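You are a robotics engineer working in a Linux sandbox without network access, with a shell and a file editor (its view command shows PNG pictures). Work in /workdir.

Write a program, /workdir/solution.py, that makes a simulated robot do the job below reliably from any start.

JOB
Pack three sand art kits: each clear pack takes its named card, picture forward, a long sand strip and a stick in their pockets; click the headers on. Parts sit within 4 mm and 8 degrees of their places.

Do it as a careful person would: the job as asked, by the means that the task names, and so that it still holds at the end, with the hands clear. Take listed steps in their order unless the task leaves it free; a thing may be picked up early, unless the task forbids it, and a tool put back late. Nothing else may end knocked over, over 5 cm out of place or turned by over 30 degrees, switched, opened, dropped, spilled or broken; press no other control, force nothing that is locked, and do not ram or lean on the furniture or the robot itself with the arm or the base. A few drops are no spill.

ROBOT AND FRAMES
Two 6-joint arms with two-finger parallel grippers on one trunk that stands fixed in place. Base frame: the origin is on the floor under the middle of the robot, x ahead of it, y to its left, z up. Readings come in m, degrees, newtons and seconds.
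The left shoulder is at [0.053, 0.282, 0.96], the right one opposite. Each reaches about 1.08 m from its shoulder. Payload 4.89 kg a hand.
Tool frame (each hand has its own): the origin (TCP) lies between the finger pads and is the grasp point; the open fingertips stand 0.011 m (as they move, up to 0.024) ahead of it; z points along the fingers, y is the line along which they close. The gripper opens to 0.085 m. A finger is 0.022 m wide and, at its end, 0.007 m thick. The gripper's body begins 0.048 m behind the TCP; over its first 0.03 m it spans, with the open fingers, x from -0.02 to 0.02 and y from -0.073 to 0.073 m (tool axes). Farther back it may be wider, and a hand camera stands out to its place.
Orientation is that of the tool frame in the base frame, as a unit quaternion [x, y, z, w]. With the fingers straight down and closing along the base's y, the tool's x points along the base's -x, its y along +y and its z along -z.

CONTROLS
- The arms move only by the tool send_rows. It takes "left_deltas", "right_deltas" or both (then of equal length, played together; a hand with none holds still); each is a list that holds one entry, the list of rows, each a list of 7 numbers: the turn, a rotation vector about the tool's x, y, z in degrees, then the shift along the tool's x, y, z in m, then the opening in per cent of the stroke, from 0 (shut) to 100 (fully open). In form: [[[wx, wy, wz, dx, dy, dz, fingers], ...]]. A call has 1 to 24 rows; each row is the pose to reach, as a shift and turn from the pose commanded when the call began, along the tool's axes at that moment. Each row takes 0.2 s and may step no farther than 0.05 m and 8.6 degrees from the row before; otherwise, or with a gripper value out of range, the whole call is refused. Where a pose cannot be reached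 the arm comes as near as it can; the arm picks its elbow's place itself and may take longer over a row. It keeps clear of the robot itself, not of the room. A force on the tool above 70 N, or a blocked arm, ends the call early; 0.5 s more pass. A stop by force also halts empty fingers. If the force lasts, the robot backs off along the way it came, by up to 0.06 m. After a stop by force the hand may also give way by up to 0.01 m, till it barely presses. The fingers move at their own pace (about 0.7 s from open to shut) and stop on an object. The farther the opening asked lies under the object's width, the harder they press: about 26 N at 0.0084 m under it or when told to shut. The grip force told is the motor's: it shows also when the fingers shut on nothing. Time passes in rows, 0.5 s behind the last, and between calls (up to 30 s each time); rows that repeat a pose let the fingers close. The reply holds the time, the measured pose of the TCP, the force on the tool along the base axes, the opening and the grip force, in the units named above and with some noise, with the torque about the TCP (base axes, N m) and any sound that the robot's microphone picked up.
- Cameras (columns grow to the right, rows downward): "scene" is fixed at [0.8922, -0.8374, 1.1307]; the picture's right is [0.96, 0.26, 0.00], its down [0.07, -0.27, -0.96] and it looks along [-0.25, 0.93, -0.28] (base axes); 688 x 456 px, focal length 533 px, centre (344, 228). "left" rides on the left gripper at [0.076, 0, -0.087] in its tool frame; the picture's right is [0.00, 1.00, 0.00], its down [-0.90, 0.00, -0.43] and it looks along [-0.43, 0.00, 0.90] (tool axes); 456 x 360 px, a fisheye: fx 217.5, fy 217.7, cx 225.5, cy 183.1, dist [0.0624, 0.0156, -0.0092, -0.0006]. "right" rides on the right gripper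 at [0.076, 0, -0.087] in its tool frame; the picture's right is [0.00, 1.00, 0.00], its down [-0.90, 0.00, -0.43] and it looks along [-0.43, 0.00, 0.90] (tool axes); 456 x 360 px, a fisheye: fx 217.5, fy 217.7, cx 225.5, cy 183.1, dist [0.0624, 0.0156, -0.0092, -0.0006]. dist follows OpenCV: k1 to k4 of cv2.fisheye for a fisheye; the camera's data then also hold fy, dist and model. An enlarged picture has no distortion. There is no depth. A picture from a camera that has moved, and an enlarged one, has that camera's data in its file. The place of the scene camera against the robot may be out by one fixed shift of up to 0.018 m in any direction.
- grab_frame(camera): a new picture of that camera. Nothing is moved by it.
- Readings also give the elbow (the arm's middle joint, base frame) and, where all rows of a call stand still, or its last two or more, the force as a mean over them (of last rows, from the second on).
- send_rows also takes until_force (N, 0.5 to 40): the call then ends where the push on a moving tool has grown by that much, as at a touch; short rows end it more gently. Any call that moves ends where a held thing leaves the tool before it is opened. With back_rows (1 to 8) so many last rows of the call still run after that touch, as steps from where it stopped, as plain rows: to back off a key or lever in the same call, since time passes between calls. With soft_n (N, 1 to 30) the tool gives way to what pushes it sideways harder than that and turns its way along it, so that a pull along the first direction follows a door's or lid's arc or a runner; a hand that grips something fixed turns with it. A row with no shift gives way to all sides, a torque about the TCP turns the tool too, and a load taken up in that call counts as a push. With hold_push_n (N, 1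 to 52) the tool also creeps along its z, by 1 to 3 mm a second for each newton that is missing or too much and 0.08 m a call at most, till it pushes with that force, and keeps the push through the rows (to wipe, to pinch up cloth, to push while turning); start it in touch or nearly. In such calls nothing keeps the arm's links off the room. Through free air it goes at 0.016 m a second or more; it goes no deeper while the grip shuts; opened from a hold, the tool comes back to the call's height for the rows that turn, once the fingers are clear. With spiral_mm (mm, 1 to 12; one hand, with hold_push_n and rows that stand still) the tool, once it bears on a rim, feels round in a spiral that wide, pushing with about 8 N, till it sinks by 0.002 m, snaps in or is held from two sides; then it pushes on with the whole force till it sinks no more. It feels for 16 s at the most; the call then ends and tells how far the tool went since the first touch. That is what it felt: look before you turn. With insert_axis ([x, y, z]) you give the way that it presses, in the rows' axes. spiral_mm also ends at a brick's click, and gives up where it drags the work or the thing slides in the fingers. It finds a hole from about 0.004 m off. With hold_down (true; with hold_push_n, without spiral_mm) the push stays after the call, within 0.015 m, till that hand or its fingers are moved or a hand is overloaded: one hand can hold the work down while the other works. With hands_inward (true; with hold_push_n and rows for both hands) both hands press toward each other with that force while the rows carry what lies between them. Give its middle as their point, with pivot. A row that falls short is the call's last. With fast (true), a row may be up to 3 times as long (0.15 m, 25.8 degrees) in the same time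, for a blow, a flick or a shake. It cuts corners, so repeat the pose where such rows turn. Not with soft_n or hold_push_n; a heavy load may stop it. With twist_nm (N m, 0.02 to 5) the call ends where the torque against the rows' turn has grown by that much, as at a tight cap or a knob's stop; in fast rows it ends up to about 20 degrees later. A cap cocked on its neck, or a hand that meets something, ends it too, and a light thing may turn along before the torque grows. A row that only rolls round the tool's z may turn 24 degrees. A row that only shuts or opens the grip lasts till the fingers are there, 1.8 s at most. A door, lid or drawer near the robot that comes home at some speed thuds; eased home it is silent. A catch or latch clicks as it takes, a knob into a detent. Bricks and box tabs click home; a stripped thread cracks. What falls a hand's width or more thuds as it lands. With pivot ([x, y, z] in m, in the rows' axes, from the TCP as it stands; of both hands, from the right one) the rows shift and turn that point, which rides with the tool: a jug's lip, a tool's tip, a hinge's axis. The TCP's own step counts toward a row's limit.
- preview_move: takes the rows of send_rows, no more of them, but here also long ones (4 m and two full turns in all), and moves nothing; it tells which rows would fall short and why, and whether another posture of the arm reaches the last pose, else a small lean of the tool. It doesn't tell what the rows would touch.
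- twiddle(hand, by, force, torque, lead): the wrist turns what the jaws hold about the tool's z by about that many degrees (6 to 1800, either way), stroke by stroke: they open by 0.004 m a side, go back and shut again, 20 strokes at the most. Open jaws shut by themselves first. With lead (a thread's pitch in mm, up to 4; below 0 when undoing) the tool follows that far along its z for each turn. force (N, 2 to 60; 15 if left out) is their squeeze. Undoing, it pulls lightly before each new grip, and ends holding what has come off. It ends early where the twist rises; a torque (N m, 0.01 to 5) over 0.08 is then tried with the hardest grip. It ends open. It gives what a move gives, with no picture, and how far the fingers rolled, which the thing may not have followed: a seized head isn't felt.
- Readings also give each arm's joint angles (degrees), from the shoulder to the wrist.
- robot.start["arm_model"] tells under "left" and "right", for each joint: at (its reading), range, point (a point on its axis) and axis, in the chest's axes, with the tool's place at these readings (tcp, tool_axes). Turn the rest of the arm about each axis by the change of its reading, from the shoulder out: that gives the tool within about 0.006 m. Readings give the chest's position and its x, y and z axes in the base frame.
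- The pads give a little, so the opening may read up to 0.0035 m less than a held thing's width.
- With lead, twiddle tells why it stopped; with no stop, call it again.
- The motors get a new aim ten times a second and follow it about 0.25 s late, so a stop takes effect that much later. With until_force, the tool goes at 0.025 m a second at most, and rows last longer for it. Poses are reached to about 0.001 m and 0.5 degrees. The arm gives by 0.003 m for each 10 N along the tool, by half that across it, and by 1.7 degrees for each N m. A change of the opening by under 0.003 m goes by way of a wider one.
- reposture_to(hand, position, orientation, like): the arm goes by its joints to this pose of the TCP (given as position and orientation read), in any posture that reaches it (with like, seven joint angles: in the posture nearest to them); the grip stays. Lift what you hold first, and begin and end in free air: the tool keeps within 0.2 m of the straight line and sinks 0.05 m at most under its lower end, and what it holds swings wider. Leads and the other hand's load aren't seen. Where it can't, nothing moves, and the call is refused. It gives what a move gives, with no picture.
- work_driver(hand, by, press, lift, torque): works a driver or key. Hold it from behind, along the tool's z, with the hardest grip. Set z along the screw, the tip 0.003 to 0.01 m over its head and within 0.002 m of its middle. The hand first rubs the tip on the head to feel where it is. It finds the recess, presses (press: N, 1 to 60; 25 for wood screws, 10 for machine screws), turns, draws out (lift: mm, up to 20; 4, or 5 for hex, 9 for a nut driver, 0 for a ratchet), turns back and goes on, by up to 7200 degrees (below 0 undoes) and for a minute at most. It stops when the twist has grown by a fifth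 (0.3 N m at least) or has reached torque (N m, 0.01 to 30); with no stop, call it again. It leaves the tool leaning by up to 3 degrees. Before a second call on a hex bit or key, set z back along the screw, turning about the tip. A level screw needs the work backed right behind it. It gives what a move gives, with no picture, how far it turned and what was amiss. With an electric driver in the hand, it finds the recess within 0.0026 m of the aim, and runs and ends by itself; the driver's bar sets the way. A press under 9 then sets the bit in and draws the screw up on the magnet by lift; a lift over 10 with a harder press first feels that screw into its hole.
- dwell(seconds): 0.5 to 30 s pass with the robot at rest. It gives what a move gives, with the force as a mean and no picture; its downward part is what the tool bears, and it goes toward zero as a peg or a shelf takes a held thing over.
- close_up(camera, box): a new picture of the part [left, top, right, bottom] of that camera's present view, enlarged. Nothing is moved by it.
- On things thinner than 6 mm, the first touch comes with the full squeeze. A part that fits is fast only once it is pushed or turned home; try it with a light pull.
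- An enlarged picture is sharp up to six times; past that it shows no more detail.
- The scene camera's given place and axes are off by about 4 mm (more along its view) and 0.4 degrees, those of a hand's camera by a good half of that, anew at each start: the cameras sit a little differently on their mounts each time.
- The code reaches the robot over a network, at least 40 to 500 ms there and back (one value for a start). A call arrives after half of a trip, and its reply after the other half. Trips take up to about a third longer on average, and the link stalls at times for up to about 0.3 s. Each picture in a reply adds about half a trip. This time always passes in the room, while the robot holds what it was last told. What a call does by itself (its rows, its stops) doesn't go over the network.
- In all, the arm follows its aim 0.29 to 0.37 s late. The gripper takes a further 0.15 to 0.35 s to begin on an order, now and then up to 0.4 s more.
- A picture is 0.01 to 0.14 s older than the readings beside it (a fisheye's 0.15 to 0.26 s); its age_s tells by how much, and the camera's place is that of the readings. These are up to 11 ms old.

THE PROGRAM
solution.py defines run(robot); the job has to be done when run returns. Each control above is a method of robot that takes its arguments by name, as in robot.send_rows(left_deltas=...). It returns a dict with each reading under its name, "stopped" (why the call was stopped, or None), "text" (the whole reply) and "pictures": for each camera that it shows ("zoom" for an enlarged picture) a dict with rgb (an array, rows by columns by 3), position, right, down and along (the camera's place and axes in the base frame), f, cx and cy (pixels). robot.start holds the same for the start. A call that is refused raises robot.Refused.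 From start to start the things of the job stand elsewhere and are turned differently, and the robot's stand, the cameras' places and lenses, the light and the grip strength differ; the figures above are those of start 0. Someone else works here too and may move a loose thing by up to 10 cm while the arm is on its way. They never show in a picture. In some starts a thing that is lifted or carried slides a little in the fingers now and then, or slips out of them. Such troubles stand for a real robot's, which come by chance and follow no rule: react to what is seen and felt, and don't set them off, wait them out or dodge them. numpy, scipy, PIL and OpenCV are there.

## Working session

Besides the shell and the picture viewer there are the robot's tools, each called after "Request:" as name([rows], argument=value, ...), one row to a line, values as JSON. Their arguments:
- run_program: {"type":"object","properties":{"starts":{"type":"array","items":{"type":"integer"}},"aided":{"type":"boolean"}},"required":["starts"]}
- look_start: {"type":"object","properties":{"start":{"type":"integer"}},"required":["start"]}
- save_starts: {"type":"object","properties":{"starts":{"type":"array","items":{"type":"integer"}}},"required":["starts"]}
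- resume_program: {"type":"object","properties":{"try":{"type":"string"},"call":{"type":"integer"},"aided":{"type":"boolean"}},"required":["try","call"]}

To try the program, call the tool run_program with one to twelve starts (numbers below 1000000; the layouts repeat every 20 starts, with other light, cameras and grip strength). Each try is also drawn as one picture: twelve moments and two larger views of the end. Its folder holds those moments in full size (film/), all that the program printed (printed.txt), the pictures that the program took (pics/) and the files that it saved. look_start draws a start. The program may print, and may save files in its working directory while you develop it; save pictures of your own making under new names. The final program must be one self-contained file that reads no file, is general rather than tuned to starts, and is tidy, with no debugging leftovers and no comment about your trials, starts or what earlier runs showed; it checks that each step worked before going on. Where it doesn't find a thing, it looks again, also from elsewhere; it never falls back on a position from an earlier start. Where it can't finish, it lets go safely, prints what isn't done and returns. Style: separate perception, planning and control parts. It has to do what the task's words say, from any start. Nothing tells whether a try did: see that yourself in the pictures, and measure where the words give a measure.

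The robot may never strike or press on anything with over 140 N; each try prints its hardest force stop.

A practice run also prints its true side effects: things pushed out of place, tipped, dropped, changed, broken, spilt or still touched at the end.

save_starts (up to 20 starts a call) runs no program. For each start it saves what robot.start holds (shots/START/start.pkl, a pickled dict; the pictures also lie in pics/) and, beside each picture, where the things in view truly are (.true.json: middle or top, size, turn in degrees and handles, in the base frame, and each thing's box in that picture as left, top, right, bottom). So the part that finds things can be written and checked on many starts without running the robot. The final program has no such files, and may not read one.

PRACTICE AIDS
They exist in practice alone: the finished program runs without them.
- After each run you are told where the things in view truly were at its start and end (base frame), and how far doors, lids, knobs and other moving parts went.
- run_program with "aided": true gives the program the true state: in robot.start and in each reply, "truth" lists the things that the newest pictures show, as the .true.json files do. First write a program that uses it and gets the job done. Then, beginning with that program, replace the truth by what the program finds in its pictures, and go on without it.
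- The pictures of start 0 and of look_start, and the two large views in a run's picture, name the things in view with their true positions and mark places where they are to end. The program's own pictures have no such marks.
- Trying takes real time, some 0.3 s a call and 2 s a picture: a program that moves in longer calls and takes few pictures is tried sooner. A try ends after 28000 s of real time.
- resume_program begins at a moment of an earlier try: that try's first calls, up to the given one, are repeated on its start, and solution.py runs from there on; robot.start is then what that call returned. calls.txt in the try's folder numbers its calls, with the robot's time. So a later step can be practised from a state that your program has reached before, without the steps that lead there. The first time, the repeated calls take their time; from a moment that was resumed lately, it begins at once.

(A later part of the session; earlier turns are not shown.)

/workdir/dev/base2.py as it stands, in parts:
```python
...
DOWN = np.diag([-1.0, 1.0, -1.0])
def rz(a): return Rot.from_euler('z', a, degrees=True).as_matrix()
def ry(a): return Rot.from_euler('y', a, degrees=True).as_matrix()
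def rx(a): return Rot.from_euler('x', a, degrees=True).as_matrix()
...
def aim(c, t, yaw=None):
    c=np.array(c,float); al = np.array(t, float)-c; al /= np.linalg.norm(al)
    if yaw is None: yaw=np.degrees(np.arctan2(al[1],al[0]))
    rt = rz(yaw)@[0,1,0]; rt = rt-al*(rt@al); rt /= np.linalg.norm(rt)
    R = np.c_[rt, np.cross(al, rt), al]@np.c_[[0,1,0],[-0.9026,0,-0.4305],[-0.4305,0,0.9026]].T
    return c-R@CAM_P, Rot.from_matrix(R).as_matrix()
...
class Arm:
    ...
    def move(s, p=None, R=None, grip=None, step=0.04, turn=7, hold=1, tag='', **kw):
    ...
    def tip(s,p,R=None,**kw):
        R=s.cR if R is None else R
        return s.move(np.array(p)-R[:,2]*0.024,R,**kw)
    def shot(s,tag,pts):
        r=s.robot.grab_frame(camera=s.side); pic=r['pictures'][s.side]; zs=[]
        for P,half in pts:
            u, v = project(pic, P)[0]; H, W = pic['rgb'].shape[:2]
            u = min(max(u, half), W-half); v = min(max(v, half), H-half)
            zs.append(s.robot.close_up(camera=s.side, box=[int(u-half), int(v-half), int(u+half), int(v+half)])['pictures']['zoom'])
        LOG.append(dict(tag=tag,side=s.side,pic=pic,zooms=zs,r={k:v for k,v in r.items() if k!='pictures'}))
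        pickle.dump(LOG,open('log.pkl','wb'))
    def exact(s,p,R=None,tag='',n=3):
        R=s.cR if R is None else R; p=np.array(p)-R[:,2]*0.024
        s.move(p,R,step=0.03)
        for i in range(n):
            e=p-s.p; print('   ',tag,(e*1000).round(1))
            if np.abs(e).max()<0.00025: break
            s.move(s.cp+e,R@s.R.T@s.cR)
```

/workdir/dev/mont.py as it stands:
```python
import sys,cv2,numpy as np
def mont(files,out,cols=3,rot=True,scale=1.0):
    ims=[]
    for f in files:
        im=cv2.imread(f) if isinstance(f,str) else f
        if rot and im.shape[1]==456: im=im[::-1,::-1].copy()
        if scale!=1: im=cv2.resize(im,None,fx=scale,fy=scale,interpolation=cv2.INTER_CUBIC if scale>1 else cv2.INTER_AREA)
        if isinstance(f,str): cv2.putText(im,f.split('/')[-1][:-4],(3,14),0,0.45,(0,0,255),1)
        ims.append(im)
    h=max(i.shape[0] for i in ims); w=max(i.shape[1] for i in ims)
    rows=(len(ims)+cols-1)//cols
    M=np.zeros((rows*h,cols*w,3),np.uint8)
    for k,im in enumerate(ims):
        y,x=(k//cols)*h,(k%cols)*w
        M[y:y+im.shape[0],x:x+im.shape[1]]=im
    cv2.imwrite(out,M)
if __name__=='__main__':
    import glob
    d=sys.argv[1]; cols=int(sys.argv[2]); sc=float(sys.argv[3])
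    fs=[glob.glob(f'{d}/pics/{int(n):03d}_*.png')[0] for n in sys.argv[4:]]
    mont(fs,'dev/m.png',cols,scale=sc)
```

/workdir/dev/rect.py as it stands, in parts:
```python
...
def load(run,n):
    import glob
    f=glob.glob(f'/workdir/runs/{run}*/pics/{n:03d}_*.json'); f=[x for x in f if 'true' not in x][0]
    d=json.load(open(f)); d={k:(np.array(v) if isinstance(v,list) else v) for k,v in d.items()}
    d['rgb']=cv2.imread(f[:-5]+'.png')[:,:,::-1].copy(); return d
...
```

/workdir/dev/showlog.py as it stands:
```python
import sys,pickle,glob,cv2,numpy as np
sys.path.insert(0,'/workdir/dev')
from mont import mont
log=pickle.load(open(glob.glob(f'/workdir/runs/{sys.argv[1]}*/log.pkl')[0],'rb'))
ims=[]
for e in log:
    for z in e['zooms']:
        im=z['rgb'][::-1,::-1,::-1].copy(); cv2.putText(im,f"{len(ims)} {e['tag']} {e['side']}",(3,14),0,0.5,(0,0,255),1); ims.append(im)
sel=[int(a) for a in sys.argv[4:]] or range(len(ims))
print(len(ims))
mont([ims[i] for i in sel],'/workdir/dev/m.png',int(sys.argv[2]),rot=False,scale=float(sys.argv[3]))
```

Request:
run_program(starts=[0])

```text
start 0: the program ran to its end; ended at 142 s after 134 calls; force stops 0; side effects: none; picture: runs/007_start0/film.png
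truly, at the start (base frame, m): fish card middle [0.759, 0.42, 0.824], turned -90.0 degrees; car card middle [0.815, 0.342, 0.824], turned -90.0 degrees; deer card middle [0.703, 0.498, 0.824], turned -90.0 degrees; long sand strip middle [0.702, -0.095, 0.798], turned -90.0 degrees; long bamboo stick middle [0.704, -0.139, 0.809], turned -90.0 degrees; long sand strip middle [0.762, -0.095, 0.798], turned -90.0 degrees; long bamboo stick middle [0.764, -0.139, 0.809], turned -90.0 degrees; long sand strip middle [0.822, -0.095, 0.798], turned -90.0 degrees; long bamboo stick middle [0.824, -0.139, 0.809], turned -90.0 degrees; red header middle [0.881, -0.175, 0.781], turned -116.0 degrees; red header middle [0.893, -0.309, 0.781], turned 95.0 degrees; red header middle [0.756, -0.225, 0.781], turned 57.0 degrees; clear triple pack middle [0.756, 0.115, 0.829], turned -90.0 degrees
truly, at the end (base frame, m): fish card middle [0.759, 0.42, 0.824], turned -90.0 degrees; car card middle [0.815, 0.342, 0.824], turned -90.0 degrees; deer card middle [0.703, 0.498, 0.824], turned -90.0 degrees; long sand strip middle [0.702, -0.095, 0.798], turned -90.0 degrees; long bamboo stick middle [0.704, -0.139, 0.809], turned -90.0 degrees; long sand strip middle [0.75, 0.132, 0.855], turned -90.0 degrees; long bamboo stick middle [0.751, 0.086, 0.844], turned -90.0 degrees; long sand strip middle [0.822, -0.095, 0.798], turned -90.0 degrees; long bamboo stick middle [0.824, -0.139, 0.809], turned -90.0 degrees; red header middle [0.881, -0.175, 0.781], turned -116.0 degrees; red header middle [0.893, -0.309, 0.781], turned 95.0 degrees; red header middle [0.752, 0.115, 0.905], turned 90.0 degrees; clear triple pack middle [0.755, 0.115, 0.829], turned -90.0 degrees; small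 usb plug middle [0.846, 0.077, 0.763], turned -30.0 degrees; usb lead middle [0.953, 0.133, 0.762]; large usb plug middle [0.955, 0.305, 0.763], turned -90.0 degrees
.4 -0.1  0.5]
in right t 92.3 err [-0.8 -0.3 -0.6] [-0.04 -0.2   0.22] F [-0.2 -0.5 -0.3] M [-0.01, -0.01, 0.03] w 0.0031 20.7  
in right t 95.5 err [-0.7 -0.3  0.5] [ 0.02 -0.42  0.09] F [1.3 0.2 0.3] M [0.03, -0.12, -0.01] w 0.0031 20.9  
open right t 97.2 err [-0.7 -0.3  0.4] [-0.14  0.08  0.02] F [ 0.6  0.3 -0.1] M [-0.01, 0.0, -0.02] w 0.0208 0.0  
up right t 98.8 err [ 0.2  0.8 -0.4] [-0.14  0.08  0.02] F [-0.4 -0.1 -0.3] M [-0.02, 0.0, 0.02] w 0.0208 0.0  
     [-0.6  0.4  1.1]
     [ 0.5 -0.6 -0.2]
     [ 0.3  0.3 -0.2]
down right t 108.6 err [-1.4  0.1 -0.5] [ 0.25 -0.11  0.15] F [-0.1 -0.5 -0.1] M [-0.04, -0.02, -0.01] w 0.0302 0.1  
shut right t 110.7 err [-1.3  0.1 -0.4] [ 0.15 -0.16  0.13] F [-0.1 -1.4  0.5] M [-0.01, -0.03, -0.02] w 0.0036 22.3  
lift right t 112.6 err [-0.4 -0.4 -1.2] [ 0.25 -0.11  0.15] F [ 0.3  0.5 -0.6] M [-0.01, 0.02, -0.01] w 0.0036 21.6  
lift right t 114.3 err [ 0.4 -0.2  1.1] [0.04 0.05 0.1 ] F [ 0.4 -0.2  0.2] M [-0.01, -0.03, 0.02] w 0.0036 21.8  
    header [ 0.8  1.  -0.6]
    header [-0.1 -0.5  0.6]
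    header [-0.1 -0.6 -0.3]
press right t 124.3 err [ 0.1 -0.6 -0.2] [-0.02 -0.08 -0.29] F [-0.7  0.2  0.4] M [0.03, 0.04, -0.03] w 0.0036 21.4  
press right t 125.6 err [-0.1 -0.1 -0.3] [-0.02 -0.08 -0.29] F [-0.1 -0.8  0.3] M [0.02, 0.0, 0.0] w 0.0036 21.8  
press right t 126.8 err [-0.1 -0.5 -0.3] [-0.02 -0.08 -0.29] F [-0.4  0.5 -0.6] M [0.02, 0.03, 0.0] w 0.0036 21.4  
press right t 128.2 err [-0.  0.  0.] [-0.02 -0.08 -0.29] F [-0.3  0.   0. ] M [0.01, 0.03, 0.01] w 0.0036 22.0  
press right t 129.4 err [-1.1 -0.3  0.4] [-0.02 -0.08 -0.29] F [ 0.5  0.8 -0.6] M [0.0, 0.0, -0.01] w 0.0036 21.3  
press right t 130.8 err [-0.4 -0.1  0.2] [ 0.23 -0.18 -0.22] F [-0.2  2.4  0.9] M [0.08, -0.06, 0.02] w 0.0036 21.5  ['heard: snap']
press right t 132.0 err [-0.2 -0.1  2.2] [ 0.23 -0.18 -0.22] F [-0.7  3.6  4. ] M [0.13, 0.0, -0.01] w 0.0036 21.6  
press right t 133.3 err [-0.5 -0.1  4.1] [ 0.23 -0.34 -0.24] F [-0.4  0.5  8.3] M [0.08, -0.05, 0.0] w 0.0036 21.5  
press right t 134.6 err [-0.2 -0.1  6.1] [ 0.23 -0.34 -0.24] F [-0.7 -0.1 10.9] M [0.09, 0.0, 0.01] w 0.0036 21.6  
press right t 135.9 err [-0.  -0.2  7.8] [ 0.23 -0.34 -0.24] F [-1.5  0.7 14. ] M [0.05, 0.03, 0.03] w 0.0036 21.4  
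rel right t 137.7 err [-0.5 -0.2  2.8] [ 0.23 -0.34 -0.24] F [-0.4  1.3  6.9] M [0.1, -0.05, 0.01] w 0.0036 21.5  
open right t 140.0 err [-0.7 -0.1  3.1] [ 0.23 -0.34 -0.24] F [-0.1 -0.3  0.1] M [-0.02, -0.02, -0.01] w 0.0208 0.0
```

```bash
cd /workdir; head -42 runs/007_start0/printed.txt | cut -c1-170; python3 dev/showlog.py 007 4 0.75
```

```text
obs left t 3.1 err [-0.3 -1.3  0.5] [0.14 0.36 0.14] F [ 1.  -0.3  0.3] M [-0.04, 0.01, 0.0] w 0.0855 0.0  
pos right t 6.8 err [-0.6  1.3 -0.7] [ 0.28 -0.08 -0.01] F [ 0.5 -0.5  0.6] M [-0.01, 0.0, 0.0] w 0.0215 0.1  
axis 0
[[ 1.4  1.3  1.9  2.   2.   2.   1.1  0.1  0.1 -0.8]
 [-1.  -0.8 -0.6 -0.6 -0.6 -0.6 -0.9 -1.1 -1.2 -1.2]
 [ 0.   0.3  0.2  0.4  0.4  0.4  0.4  0.2  0.3  1.3]]
axis 1
[[-0.2 -0.1  0.7  0.2  0.3  0.7  1.  -0.2  0.2  0.2]
 [ 1.1  1.   1.2  2.4  2.4  1.2  0.2  0.  -1.  -1. ]
 [ 0.1  0.1 -0.6 -0.6 -0.7 -0.6 -0.5 -0.8 -0.5 -0.4]]
axis 2
[[-0.5 -0.5 -0.3  0.  -0.2  0.2 -0.1 -0.1 -0.1 -0.1]
 [ 1.1  1.1  1.1 -0.2 -0.1 -1.1 -0.2 -0.2  0.   0. ]
 [ 1.   0.9  1.9  2.   1.   0.9  0.  -0.1 -0.9 -0.9]]
[[-0.1  0.   0.1 -0.1  0.2 -0.1  0.2  0.1 -0.4  0.1 -0.1]
 [-0.1  0.1  0.1 -0.1  0.1 -0.1  0.1  0.1  1.  -0.2 -0.1]
 [-0.1 -1.  -1.  -0.1 -1.2 -0.8 -0.4 -1.1 -0.4 -0.2 -1.2]]
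     [-0.7 -0.6 -0.2]
     [0.5 0.8 0.9]
     [-0.6 -0.5  0.1]
down right t 52.0 err [-0.4 -0.   0.5] [ 0.27 -0.12 -0.27] F [-0.2  0.4 -0.5] M [0.01, 0.0, 0.01] w 0.0215 0.0  
shut right t 53.9 err [-0.4 -0.   0.5] [ 0.19 -0.12  0.23] F [-0.3  0.7 -0.3] M [0.0, -0.04, 0.0] w 0.0056 24.3  
lift right t 55.6 err [-0.5  0.2  0.2] [ 0.19 -0.12  0.23] F [ 0.  -0.3  0.5] M [-0.02, 0.0, -0.01] w 0.0056 24.3  
lift right t 57.1 err [0.8 0.6 1.6] [0.12 0.13 0.19] F [-0.6  0.5  0.4] M [0.01, 0.04, 0.0] w 0.0056 24.3  
    strip [ 2.  -0.2 -0.8]
    strip [-0.   0.2  0.5]
    strip [-0.9  0.1  0.3]
in right t 66.0 err [-0.5 -0.4 -0.4] [0.29 0.13 0.19] F [ 0.  -0.9  0.1] M [0.0, 0.01, 0.02] w 0.0056 23.7  
in right t 68.5 err [0.1 0.9 0.5] [0.29 0.13 0.19] F [ 0.1 -0.8  0.6] M [0.01, 0.01, 0.0] w 0.0056 23.6  
open right t 70.2 err [0.1 1.  0.5] [-0.13  0.05  0.17] F [-1.1  0.5  0.8] M [-0.02, 0.03, -0.01] w 0.0207 0.0  
up right t 71.8 err [ 1.1 -0.2 -0.6] [-0.13  0.05  0.17] F [ 0.2 -0.9 -0.6] M [0.0, -0.02, 0.01] w 0.0207 0.0  
     [-0.6  1.8  0.5]
     [-0.1 -0.   0.1]
down right t 78.3 err [-0.5 -0.8 -1.4] [ 0.24  0.19 -0.13] F [ 0.  -0.2  0.1] M [-0.01, -0.01, -0.02] w 0.0207 0.1  
shut right t 80.2 err [-0.8 -0.7 -1.4] [ 0.24  0.35 -0.1 ] F [-1.8 -0.7  0.4] M [0.02, 0.1, 0.04] w 0.0031 21.2  
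lift right t 81.9 err [ 1.  -0.7 -0.7] [ 0.08  0.19 -0.13] F [ 0.  -0.4  0.5] M [0.0, -0.01, 0.03] w 0.0031 20.6  
lift right t 83.4 err [ 2.6 -1.2 -0.5] [ 0.08  0.19 -0.13] F [0.1 0.4 0.3] M [-0.02, 0.04, -0.02] w 0.0031 20.9  
    stick [ 0.3  0.2 -1.3]
    stick [0.4 0.2 0.7]
    stick [-0.4 -0.1  0.5]
in right t 92.3 err [-0.8 -0.3 -0.6] [-0.04 -0.2   0.22] F [-0.2 -0.5 -0.3] M [-0.01, -0.01, 0.03] w 0.0031 20.7  
in right t 95.5 err [-0.7 -0.3  0.5] [ 0.02 -0.42  0.09] F [1.3 0.2 0.3] M [0.03, -0.12, -0.01] w 0.0031 20.9  
16
```

View /workdir/dev/m.png

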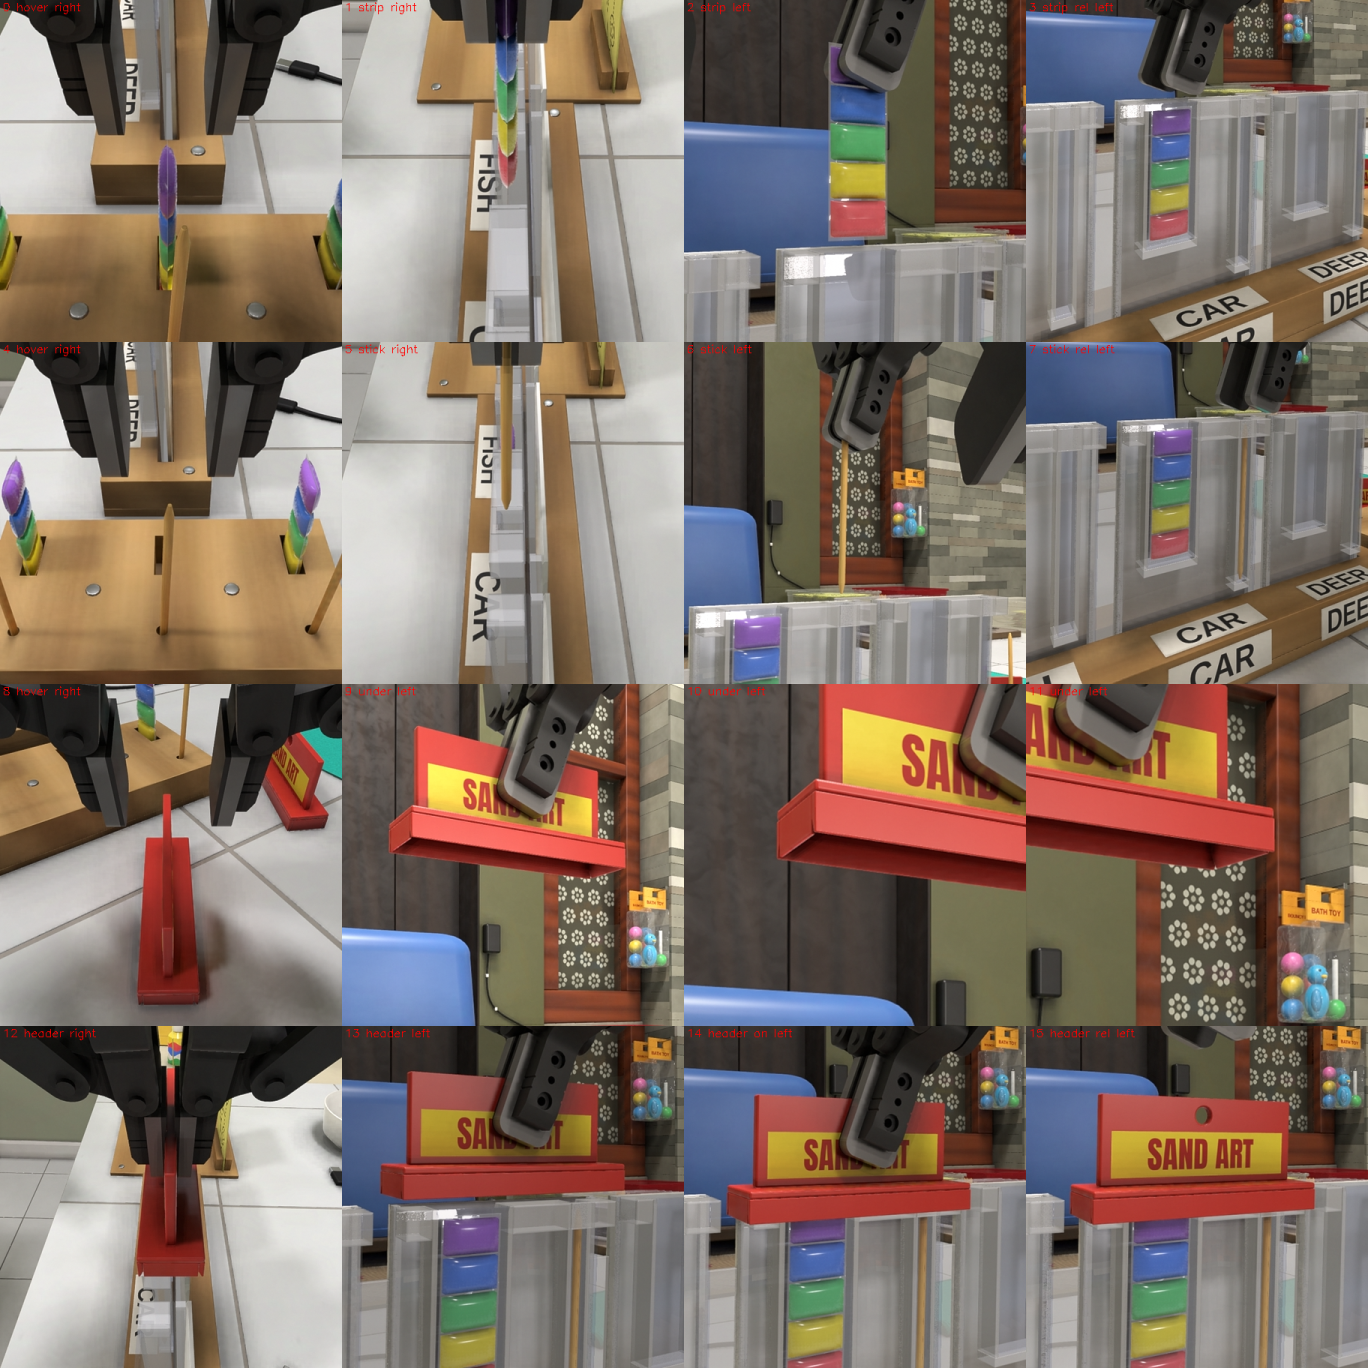

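```bash
cd /workdir; cat dev/base2.py > solution.py; cat >> solution.py <<'EOF'

def run(robot):
    L, R = Arm(robot,'left'), Arm(robot,'right')
    M = np.array([0.756,0.1145,0.8918])
    def pk(u,v,z=0): return M+np.array([v,-u,z])/1000
    RR = rx(20)@rz(90)@DOWN
    R.tip(pk(0,0,100),RR,grip=25,tag='pos')
    rng=np.random.default_rng(0); D=[]
    for k in range(60):
        d=rng.normal(0,0.0007,3) if k<40 else rng.normal(0,0.006,3)
        if k%10 in (8,9): d*=0
        R.move(R.cp+d,hold=k%2); D.append(np.r_[R.cp,R.p,R.r['right_orientation'],R.r['right_joint angles']])
    np.save('steps.npy',np.array(D))
    L.move(*aim(M+[-0.19,0.11,0.015],M+[0,0,0.02]),tag='obs')
    top=np.array([0.756,-0.225,0.802]); RH=rz(57-90)@RR
    R.tip(top+[0,0,0.15],RH,grip=35); R.exact(top+[0,0,0.02])
    R.tip(top+[0,0,-0.022],step=0.02,tag='down'); R.move(grip=0,hold=3,tag='shut')
    R.tip(top+[0,0,0.02],step=0.01,tag='lift'); R.tip(top+[0,0,0.17],tag='lift')
    for du,dv in ((0,4),(4,0),(2.5,0),(0,-2.5),(0,0)):
        t=pk(du,-3.4+dv,20+4); R.tip(t+[0,0,0.02],ry(-1.9)@RR); R.exact(t,tag='header',n=2)
        print('TRY',du,dv,((R.p+R.R[:,2]*0.024-pk(0,-3.4,20))*1000).round(1))
        r=R.move(R.cp-[0,0,0.016],step=0.002,until_force=8,tag='press')
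        print('END',((R.p+R.R[:,2]*0.024-pk(0,-3.4,20))*1000).round(1))
        L.shot('header',[(M,60)])
        if 'snap' in r['text']: break
    for i in range(4): R.move(R.cp-[0,0,0.003],tag='more')
    R.move(R.p+[0,0,0.008],step=0.003,tag='pull'); L.shot('pull',[(M-[0,0,0.04],100)])
    R.move(R.p-[0,0,0.008],step=0.003,tag='back')
    R.move(grip=25,hold=2,tag='open'); R.move(R.cp+[0,0,0.05]); L.shot('header rel',[(M-[0,0,0.04],100)])
EOF
```

```text
(no output)
```

Request:
run_program(starts=[0])

```text
start 0: the program ran to its end; ended at 131 s after 117 calls; force stops 0; side effects: none; picture: runs/008_start0/film.png
truly, at the start (base frame, m): fish card middle [0.759, 0.42, 0.824], turned -90.0 degrees; car card middle [0.815, 0.342, 0.824], turned -90.0 degrees; deer card middle [0.703, 0.498, 0.824], turned -90.0 degrees; long sand strip middle [0.702, -0.095, 0.798], turned -90.0 degrees; long bamboo stick middle [0.704, -0.139, 0.809], turned -90.0 degrees; long sand strip middle [0.762, -0.095, 0.798], turned -90.0 degrees; long bamboo stick middle [0.764, -0.139, 0.809], turned -90.0 degrees; long sand strip middle [0.822, -0.095, 0.798], turned -90.0 degrees; long bamboo stick middle [0.824, -0.139, 0.809], turned -90.0 degrees; red header middle [0.881, -0.175, 0.781], turned -116.0 degrees; red header middle [0.893, -0.309, 0.781], turned 95.0 degrees; red header middle [0.756, -0.225, 0.781], turned 57.0 degrees; clear triple pack middle [0.756, 0.115, 0.829], turned -90.0 degrees
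truly, at the end (base frame, m): fish card middle [0.759, 0.42, 0.824], turned -90.0 degrees; car card middle [0.815, 0.342, 0.824], turned -90.0 degrees; deer card middle [0.703, 0.498, 0.824], turned -90.0 degrees; long sand strip middle [0.702, -0.095, 0.798], turned -90.0 degrees; long bamboo stick middle [0.704, -0.139, 0.809], turned -90.0 degrees; long sand strip middle [0.762, -0.095, 0.798], turned -90.0 degrees; long bamboo stick middle [0.764, -0.139, 0.809], turned -90.0 degrees; long sand strip middle [0.822, -0.095, 0.798], turned -90.0 degrees; long bamboo stick middle [0.824, -0.139, 0.809], turned -90.0 degrees; red header middle [0.881, -0.175, 0.781], turned -116.0 degrees; red header middle [0.893, -0.309, 0.781], turned 95.0 degrees; red header middle [0.696, -0.286, 0.781], turned 61.0 degrees; clear triple pack middle [0.755, 0.115, 0.829], turned -90.0 degrees; small usb plug middle [0.846, 0.077, 0.763], turned -30.0 degrees; usb lead middle [0.953, 0.133, 0.762]; large usb plug middle [0.955, 0.305, 0.763], turned -90.0 degrees
 66.6 err [-0.2 -0.4 -0.4] [ 0.06  0.22 -0.02] F [-0.2  0.4  0.5] M [0.0, 0.01, 0.02] w 0.0855 0.0  
     [-0.4  0.6  2.9]
     [ 0.  -0.4 -0.2]
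     [-0.1 -0.5 -1.3]
down right t 76.2 err [ 1.5 -0.4 -0.4] [-0.04  0.04 -0.17] F [0.5 0.  0.2] M [0.02, -0.02, -0.01] w 0.03 0.1  
shut right t 78.1 err [ 1.5 -0.4 -0.3] [-0.04  0.04 -0.17] F [-0.6  0.5 -0.5] M [-0.02, 0.02, 0.01] w 0.0 20.9  
lift right t 80.0 err [ 0.2  0.4 -0.9] [-0.04  0.04 -0.17] F [ 0.3 -0.4 -0.7] M [-0.01, -0.01, 0.0] w 0.0 20.6  
lift right t 81.7 err [-0.1  1.5 -0.9] [-0.09  0.14 -0.16] F [0.4 0.2 0.8] M [0.01, -0.01, 0.04] w 0.0 20.9  
    header [ 1.6 -0.9  1. ]
    header [-0.1  0.6 -0.4]
TRY 0 4 [4.8 0.8 4.2]
press right t 90.4 err [ 0.6  0.2 -0.9] [-0.15  0.07 -0.26] F [-0.9  0.  -0.2] M [-0.02, -0.01, 0.0] w 0.0 20.6  
END [  6.1  -0.1 -12.2]
    header [-1.1 -0.4  1.1]
    header [-0.1  0.1  0.1]
TRY 4 0 [ 0.2 -4.1  3.9]
press right t 96.7 err [-0.3  0.8 -0.6] [-0.1   0.05 -0.17] F [-0.4 -0.1 -0.6] M [-0.01, 0.0, 0.03] w 0.0 20.7  
END [ -1.4  -3.6 -11.4]
    header [ 0.3  0.6 -1. ]
    header [ 0.6 -0.4 -0.2]
TRY 2.5 0 [-0.5 -2.2  4.3]
press right t 104.1 err [-0.4  0.1 -0.5] [-0.15  0.07 -0.26] F [-0.5 -0.4  0.1] M [0.01, 0.01, -0.01] w 0.0 20.4  
END [  0.5  -2.2 -13.6]
    header [-0.4 -1.8  0.3]
    header [0.8 0.5 0. ]
TRY 0 -2.5 [-2.6  0.7  4. ]
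press right t 111.5 err [ 0.   1.2 -0.3] [-0.15  0.07 -0.26] F [-0.4 -0.1 -0.3] M [-0.02, 0.02, -0.02] w 0.0 20.3  
END [ -2.1  -0.1 -11.9]
    header [-0.1 -0.2  0.5]
    header [-0.1 -0.4 -0.3]
TRY 0 0 [0.2 0.4 4.2]
press right t 119.0 err [ 0.  -0.1  0.2] [-0.15  0.07 -0.26] F [-0.8  0.9 -0.7] M [0.01, 0.02, 0.03] w 0.0 21.1  
END [ -0.2  -0.7 -11.5]
more right t 120.4 err [ 0.  -0.4  0.2] [-0.15  0.07 -0.26] F [ 1.4 -0.2 -0.1] M [-0.03, 0.02, 0.02] w 0.0 20.7  
more right t 121.5 err [-0.1 -0.3  1.3] [ 0.03 -0.08 -0.36] F [-0.1 -0.5  2.7] M [0.03, 0.0, 0.0] w 0.0 16.6  
more right t 122.6 err [ 0.  -0.3  4.3] [ 0.03 -0.11 -0.2 ] F [-0.6 -0.3  7.8] M [-0.01, 0.02, 0.03] w 0.0 16.1  
more right t 123.7 err [-0.4 -0.4  7.2] [ 0.11 -0.34 -0.24] F [-0.5  0.6 12.9] M [-0.04, 0.01, 0.0] w 0.0 15.6  
pull right t 125.8 err [-0.6  0.9  0.1] [-0.06 -0.01 -0.27] F [0.7 0.  0. ] M [-0.02, 0.01, 0.0] w 0.0 20.6  
back right t 127.6 err [ 0.1 -0.3  0.1] [-0.15  0.07 -0.26] F [ 1.   0.  -0.6] M [-0.01, -0.01, 0.02] w 0.0 20.7  
open right t 129.2 err [ 0.1 -0.3 -0.4] [-0.15 -0.02  0.22] F [ 0.2 -0.8  1.6] M [-0.01, -0.03, 0.0] w 0.0207 0.0
```

```bash
cd /workdir; python3 -c "
import numpy as np
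np.set_printoptions(precision=2,suppress=True,linewidth=160)
D=np.load('runs/008_start0/steps.npy')
for k,d in enumerate(D[:52]): print(k,d[:3]*1000,d[3:6]*1000,(d[3:6]-d[:3])*1000,(d[6:10]*1000).astype(int))
"
```

```text
0 [ 756.09  106.2  1014.8 ] [ 755.4  105.1 1014. ] [-0.69 -1.1  -0.8 ] [-695  698  122  124]
1 [ 756.16  105.82 1015.05] [ 755.5  105.  1015.1] [-0.66 -0.82  0.05] [-695  698  122  124]
2 [ 757.07  106.49 1014.56] [ 757.4  105.7 1013.9] [ 0.33 -0.79 -0.66] [-695  698  122  124]
3 [ 756.19  106.05 1014.59] [ 756.   106.4 1013.9] [-0.19  0.35 -0.69] [-695  698  122  124]
4 [ 754.56  105.9  1013.72] [ 754.   105.7 1013.5] [-0.56 -0.2  -0.22] [-695  698  122  124]
5 [ 754.05  105.52 1013.5 ] [ 754.2  105.7 1013.3] [ 0.15  0.18 -0.2 ] [-695  698  122  124]
6 [ 754.34  106.25 1013.41] [ 753.7  107.  1013.6] [-0.64  0.75  0.19] [-695  698  122  124]
7 [ 755.29  105.78 1013.65] [ 755.1  106.1 1013.7] [-0.19  0.32  0.05] [-695  698  122  124]
8 [ 755.29  105.78 1013.65] [ 755.1  106.1 1013.8] [-0.19  0.32  0.15] [-695  698  122  124]
9 [ 755.29  105.78 1013.65] [ 755.1  106.1 1013.8] [-0.19  0.32  0.15] [-695  698  122  124]
10 [ 754.59  105.63 1013.54] [ 755.1  106.1 1013.8] [0.51 0.47 0.26] [-695  698  122  124]
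11 [ 754.96  105.78 1013.79] [ 755.1  106.1 1013.8] [0.14 0.32 0.01] [-695  698  122  124]
12 [ 754.51  105.69 1014.34] [ 753.9  105.8 1014.6] [-0.61  0.11  0.26] [-695  698  122  124]
13 [ 755.55  104.81 1015.4 ] [ 755.2  105.1 1015.6] [-0.35  0.29  0.2 ] [-695  698  122  124]
14 [ 756.49  105.36 1015.58] [ 756.4  105.4 1015.9] [-0.09  0.04  0.32] [-695  698  122  124]
15 [ 756.27  106.38 1016.96] [ 756.2  106.7 1016.9] [-0.07  0.32 -0.06] [-695  698  122  124]
16 [ 757.54  107.3  1017.21] [ 757.4  108.  1017.5] [-0.14  0.7   0.29] [-695  698  122  124]
17 [ 756.69  107.3  1017.67] [ 756.7  107.9 1017.8] [0.01 0.6  0.13] [-695  698  122  124]
18 [ 756.69  107.3  1017.67] [ 756.7  107.9 1017.7] [0.01 0.6  0.03] [-695  698  122  124]
19 [ 756.69  107.3  1017.67] [ 756.7  107.9 1017.7] [0.01 0.6  0.03] [-695  698  122  124]
20 [ 756.38  106.48 1018.88] [ 756.   106.4 1019.5] [-0.38 -0.08  0.62] [-695  698  122  124]
21 [ 756.04  106.71 1018.7 ] [ 755.6  107.6 1019.4] [-0.44  0.89  0.7 ] [-695  698  122  124]
22 [ 757.15  107.63 1019.15] [ 756.7  107.9 1019.5] [-0.45  0.27  0.35] [-695  698  122  124]
23 [ 755.6   107.67 1019.62] [ 755.4  109.  1019.6] [-0.2   1.33 -0.02] [-695  698  122  124]
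24 [ 756.31  107.24 1020.9 ] [ 756.7  107.7 1021.3] [0.39 0.46 0.4 ] [-695  698  122  124]
25 [ 755.38  106.77 1021.55] [ 755.7  106.4 1021.3] [ 0.32 -0.37 -0.25] [-695  698  122  124]
26 [ 755.42  108.18 1021.69] [ 755.4  107.6 1021.3] [-0.02 -0.58 -0.39] [-695  698  122  124]
27 [ 754.97  107.91 1020.92] [ 755.4  107.5 1021.3] [ 0.43 -0.41  0.38] [-695  698  122  124]
28 [ 754.97  107.91 1020.92] [ 755.5  107.5 1021.3] [ 0.53 -0.41  0.38] [-695  698  122  124]
29 [ 754.97  107.91 1020.92] [ 755.5  107.5 1021.3] [ 0.53 -0.41  0.38] [-695  698  122  124]
30 [ 754.77  109.01 1020.62] [ 755.   109.8 1020.1] [ 0.23  0.79 -0.52] [-695  698  122  124]
31 [ 754.26  109.19 1021.34] [ 755.   109.7 1020.2] [ 0.74  0.51 -1.14] [-695  698  122  124]
32 [ 754.37  108.78 1020.4 ] [ 755.   109.7 1020.2] [ 0.63  0.92 -0.2 ] [-695  698  122  124]
33 [ 753.39  109.13 1021.1 ] [ 754.   109.3 1020.4] [ 0.61  0.17 -0.7 ] [-695  698  122  124]
34 [ 753.27  108.38 1021.71] [ 753.8  109.2 1021.4] [ 0.53  0.82 -0.31] [-695  698  122  124]
35 [ 752.38  107.88 1022.14] [ 752.4  108.  1021.4] [ 0.02  0.12 -0.74] [-695  698  122  124]
36 [ 750.8   108.15 1021.73] [ 750.9  108.7 1021.3] [ 0.1   0.55 -0.43] [-695  698  122  124]
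37 [ 750.88  108.1  1021.88] [ 751.   108.7 1021.3] [ 0.12  0.6  -0.58] [-695  698  122  124]
38 [ 750.88  108.1  1021.88] [ 751.   108.6 1021.3] [ 0.12  0.5  -0.58] [-695  698  122  124]
39 [ 750.88  108.1  1021.88] [ 751.   108.7 1021.3] [ 0.12  0.6  -0.58] [-695  698  122  124]
40 [ 755.6   113.16 1022.33] [ 755.5  113.3 1021.9] [-0.1   0.14 -0.43] [-695  698  122  124]
41 [ 747.04  112.35 1017.71] [ 746.7  111.8 1017.3] [-0.34 -0.55 -0.41] [-695  698  122  124]
42 [ 738.51  113.9  1014.3 ] [ 738.   113.3 1013.6] [-0.51 -0.6  -0.7 ] [-695  698  122  124]
43 [ 732.33  107.64 1015.91] [ 731.6  107.4 1015.8] [-0.73 -0.24 -0.11] [-695  698  122  124]
44 [ 734.48  115.58 1015.83] [ 734.9  115.2 1015.7] [ 0.42 -0.38 -0.13] [-695  698  122  124]
45 [ 740.73  123.99 1022.73] [ 741.4  123.9 1021.9] [ 0.67 -0.09 -0.83] [-695  698  122  124]
46 [ 726.54  131.36 1024.77] [ 727.1  130.8 1024.6] [ 0.56 -0.56 -0.17] [-695  698  122  124]
47 [ 729.08  133.59 1027.06] [ 729.3  133.6 1026.7] [ 0.22  0.01 -0.36] [-695  698  122  124]
48 [ 729.08  133.59 1027.06] [ 729.3  133.5 1026.8] [ 0.22 -0.09 -0.26] [-695  698  122  124]
49 [ 729.08  133.59 1027.06] [ 729.3  133.5 1026.7] [ 0.22 -0.09 -0.36] [-695  698  122  124]
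50 [ 727.35  134.09 1021.97] [ 728.1  134.5 1022.4] [0.75 0.41 0.43] [-695  698  122  124]
51 [ 724.29  134.02 1013.05] [ 724.4  134.3 1013.2] [0.11 0.28 0.15] [-695  698  122  124]
```

```bash
cd /workdir; cat dev/base2.py > solution.py; cat >> solution.py <<'EOF'

def stretch(side,p,R):
    sg=1 if side=='left' else -1
    base=np.array([0.06,0.42*sg,0.96]); z=R[:,2]
    w=p-z*0.242-base
    r=np.hypot(w[0],w[1]); a=np.arctan2(w[1],w[0])+sg*np.arcsin(0.127/r)
    u=np.array([np.cos(a),np.sin(a),0]); n=np.array([-u[1],u[0],0])
    ax=np.cross(z,n); ax/=np.linalg.norm(ax)
    if np.dot(ax,u)<0 and z[2]<0: ax=-ax
    w1=w-0.1*ax
    return np.hypot(w1@u,w1[2])
def run(robot):
    L, R = Arm(robot,'left'), Arm(robot,'right')
    fish=np.array([t['centre'] for t in robot.start['truth'] if t['name']=='fish card'][0])
    O=np.r_[fish[:2]-[0.759,0.42],0]
    M = np.array([0.7557,0.1148,0.8918])+O
    def pk(k,u,v,z=0): return M+np.array([v,-u+96*k,z])/1000
    def truth(r,name,near):
        c=[t for t in r['truth'] if name in t['name']]
        return min(c,key=lambda t:np.linalg.norm(np.array(t['centre'])-near)) if c else None
    def ori(A,tgt):
        sg=1 if A is L else -1
        for tilt in range(5,70,5):
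            Q=rx(-sg*tilt)@rz(-90*sg)@DOWN
            if stretch(A.side,tgt-Q[:,2]*0.024,Q)<0.80: return Q
    def job(A,name,top,H,depth,tgt,yaw=0,press=False):
        Q=ori(A,tgt+[0,0,H-depth+0.02])
        for att in range(3):
            Qp=rz(yaw)@Q
            A.tip(np.r_[top[:2],max(top[2]+0.06,0.95)],Qp,grip=30); A.tip(top+[0,0,0.02])
            r=robot.grab_frame(camera=A.side); t=truth(r,name,top-[0,0,H/2])
            if press and np.linalg.norm(np.array(t['centre'][:2])-top[:2])>0.003:
                print('MOVED',name,top,t); top=np.r_[t['centre'][:2],top[2]]; yaw=(t['yaw'])%180-90; A.move(A.cp+[0,0,0.05]); continue
            break
        A.move(A.cp+top+[0,0,0.02]-A.p-A.R[:,2]*0.024)
        A.move(A.cp-[0,0,0.02+depth],step=0.02); A.move(grip=0,hold=3)
        def rel(tag):
            t=truth(A.r,name,A.p)
            d=A.R.T@(np.array(t['centre'])-A.p)*1000
            return d,f"{tag} t{A.r['clock']} w{A.width*1000:.1f} f{A.r[A.side+'_gripper_force']} rel{d.round(0)} tilt{t['tilt']} yaw{t['yaw']} c{t['centre']}"
        H0=[rel('shut')]
        A.move(A.cp+[0,0,0.03],step=0.015); H0.append(rel('lift'))
        z=tgt[2]+H-depth+0.015
        A.tip(np.r_[top[:2],z]); H0.append(rel('up'))
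        A.tip(np.r_[tgt[:2],z],Q); H0.append(rel('over'))
        t=tgt+[0,0,H-depth+0.004]; A.tip(t)
        for i in range(3):
            e=t-A.p-A.R[:,2]*0.024
            if np.abs(e[:2]).max()<0.0004: break
            A.move(A.cp+e*0.8)
        H0.append(rel('aim'))
        dev=max(np.linalg.norm(h[0]-H0[0][0]) for h in H0)
        print(name,'dev',round(dev,1))
        if dev>2.5:
            for h in H0: print('    ',h[1])
        if A.width>0.0004:
            r=A.move(A.cp-[0,0,0.016],step=0.003,until_force=6 if press else 3)
            if not r['stopped'] and not press: A.tip(tgt+[0,0,0.003+0.011*abs(Q[1,2])],step=0.01,until_force=5)
        A.move(grip=22,hold=2); A.cp,A.cR=A.p,A.R; A.move(A.cp+[0,0,0.06])
    robot.grab_frame(camera='scene')
    R.move([0.45,-0.4,1.1],DOWN)
    for name,k,c in (('fish',1,[0.7605,0.42]),('car card',0,[0.8165,0.342]),('deer',-1,[0.7045,0.498])):
        job(L,name,np.r_[c,0.883]+O,0.118,0.02,pk(k,0,1.95))
    L.move([0.5,0.4,1.1],DOWN)
    for k,x in ((1,0.702),(0,0.762),(-1,0.822)): job(R,'strip',np.r_[x,-0.095,0.832]+O,0.068,0.018,pk(k,-18.7,-6.1))
    for k,x in ((1,0.702),(0,0.762),(-1,0.822)): job(R,'stick',np.r_[x+0.001,-0.140,0.854]+O,0.09,0.02,pk(k,29,-6.1))
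    hs=[t for t in robot.start['truth'] if 'header' in t['name']]
    for k,t in zip((1,0,-1),hs): job(R,'header',np.r_[t['centre'][:2],0.802],0.042,0.022,pk(k,0,-3.4),yaw=t['yaw']%180-90,press=True)
EOF
```

```text
(no output)
```

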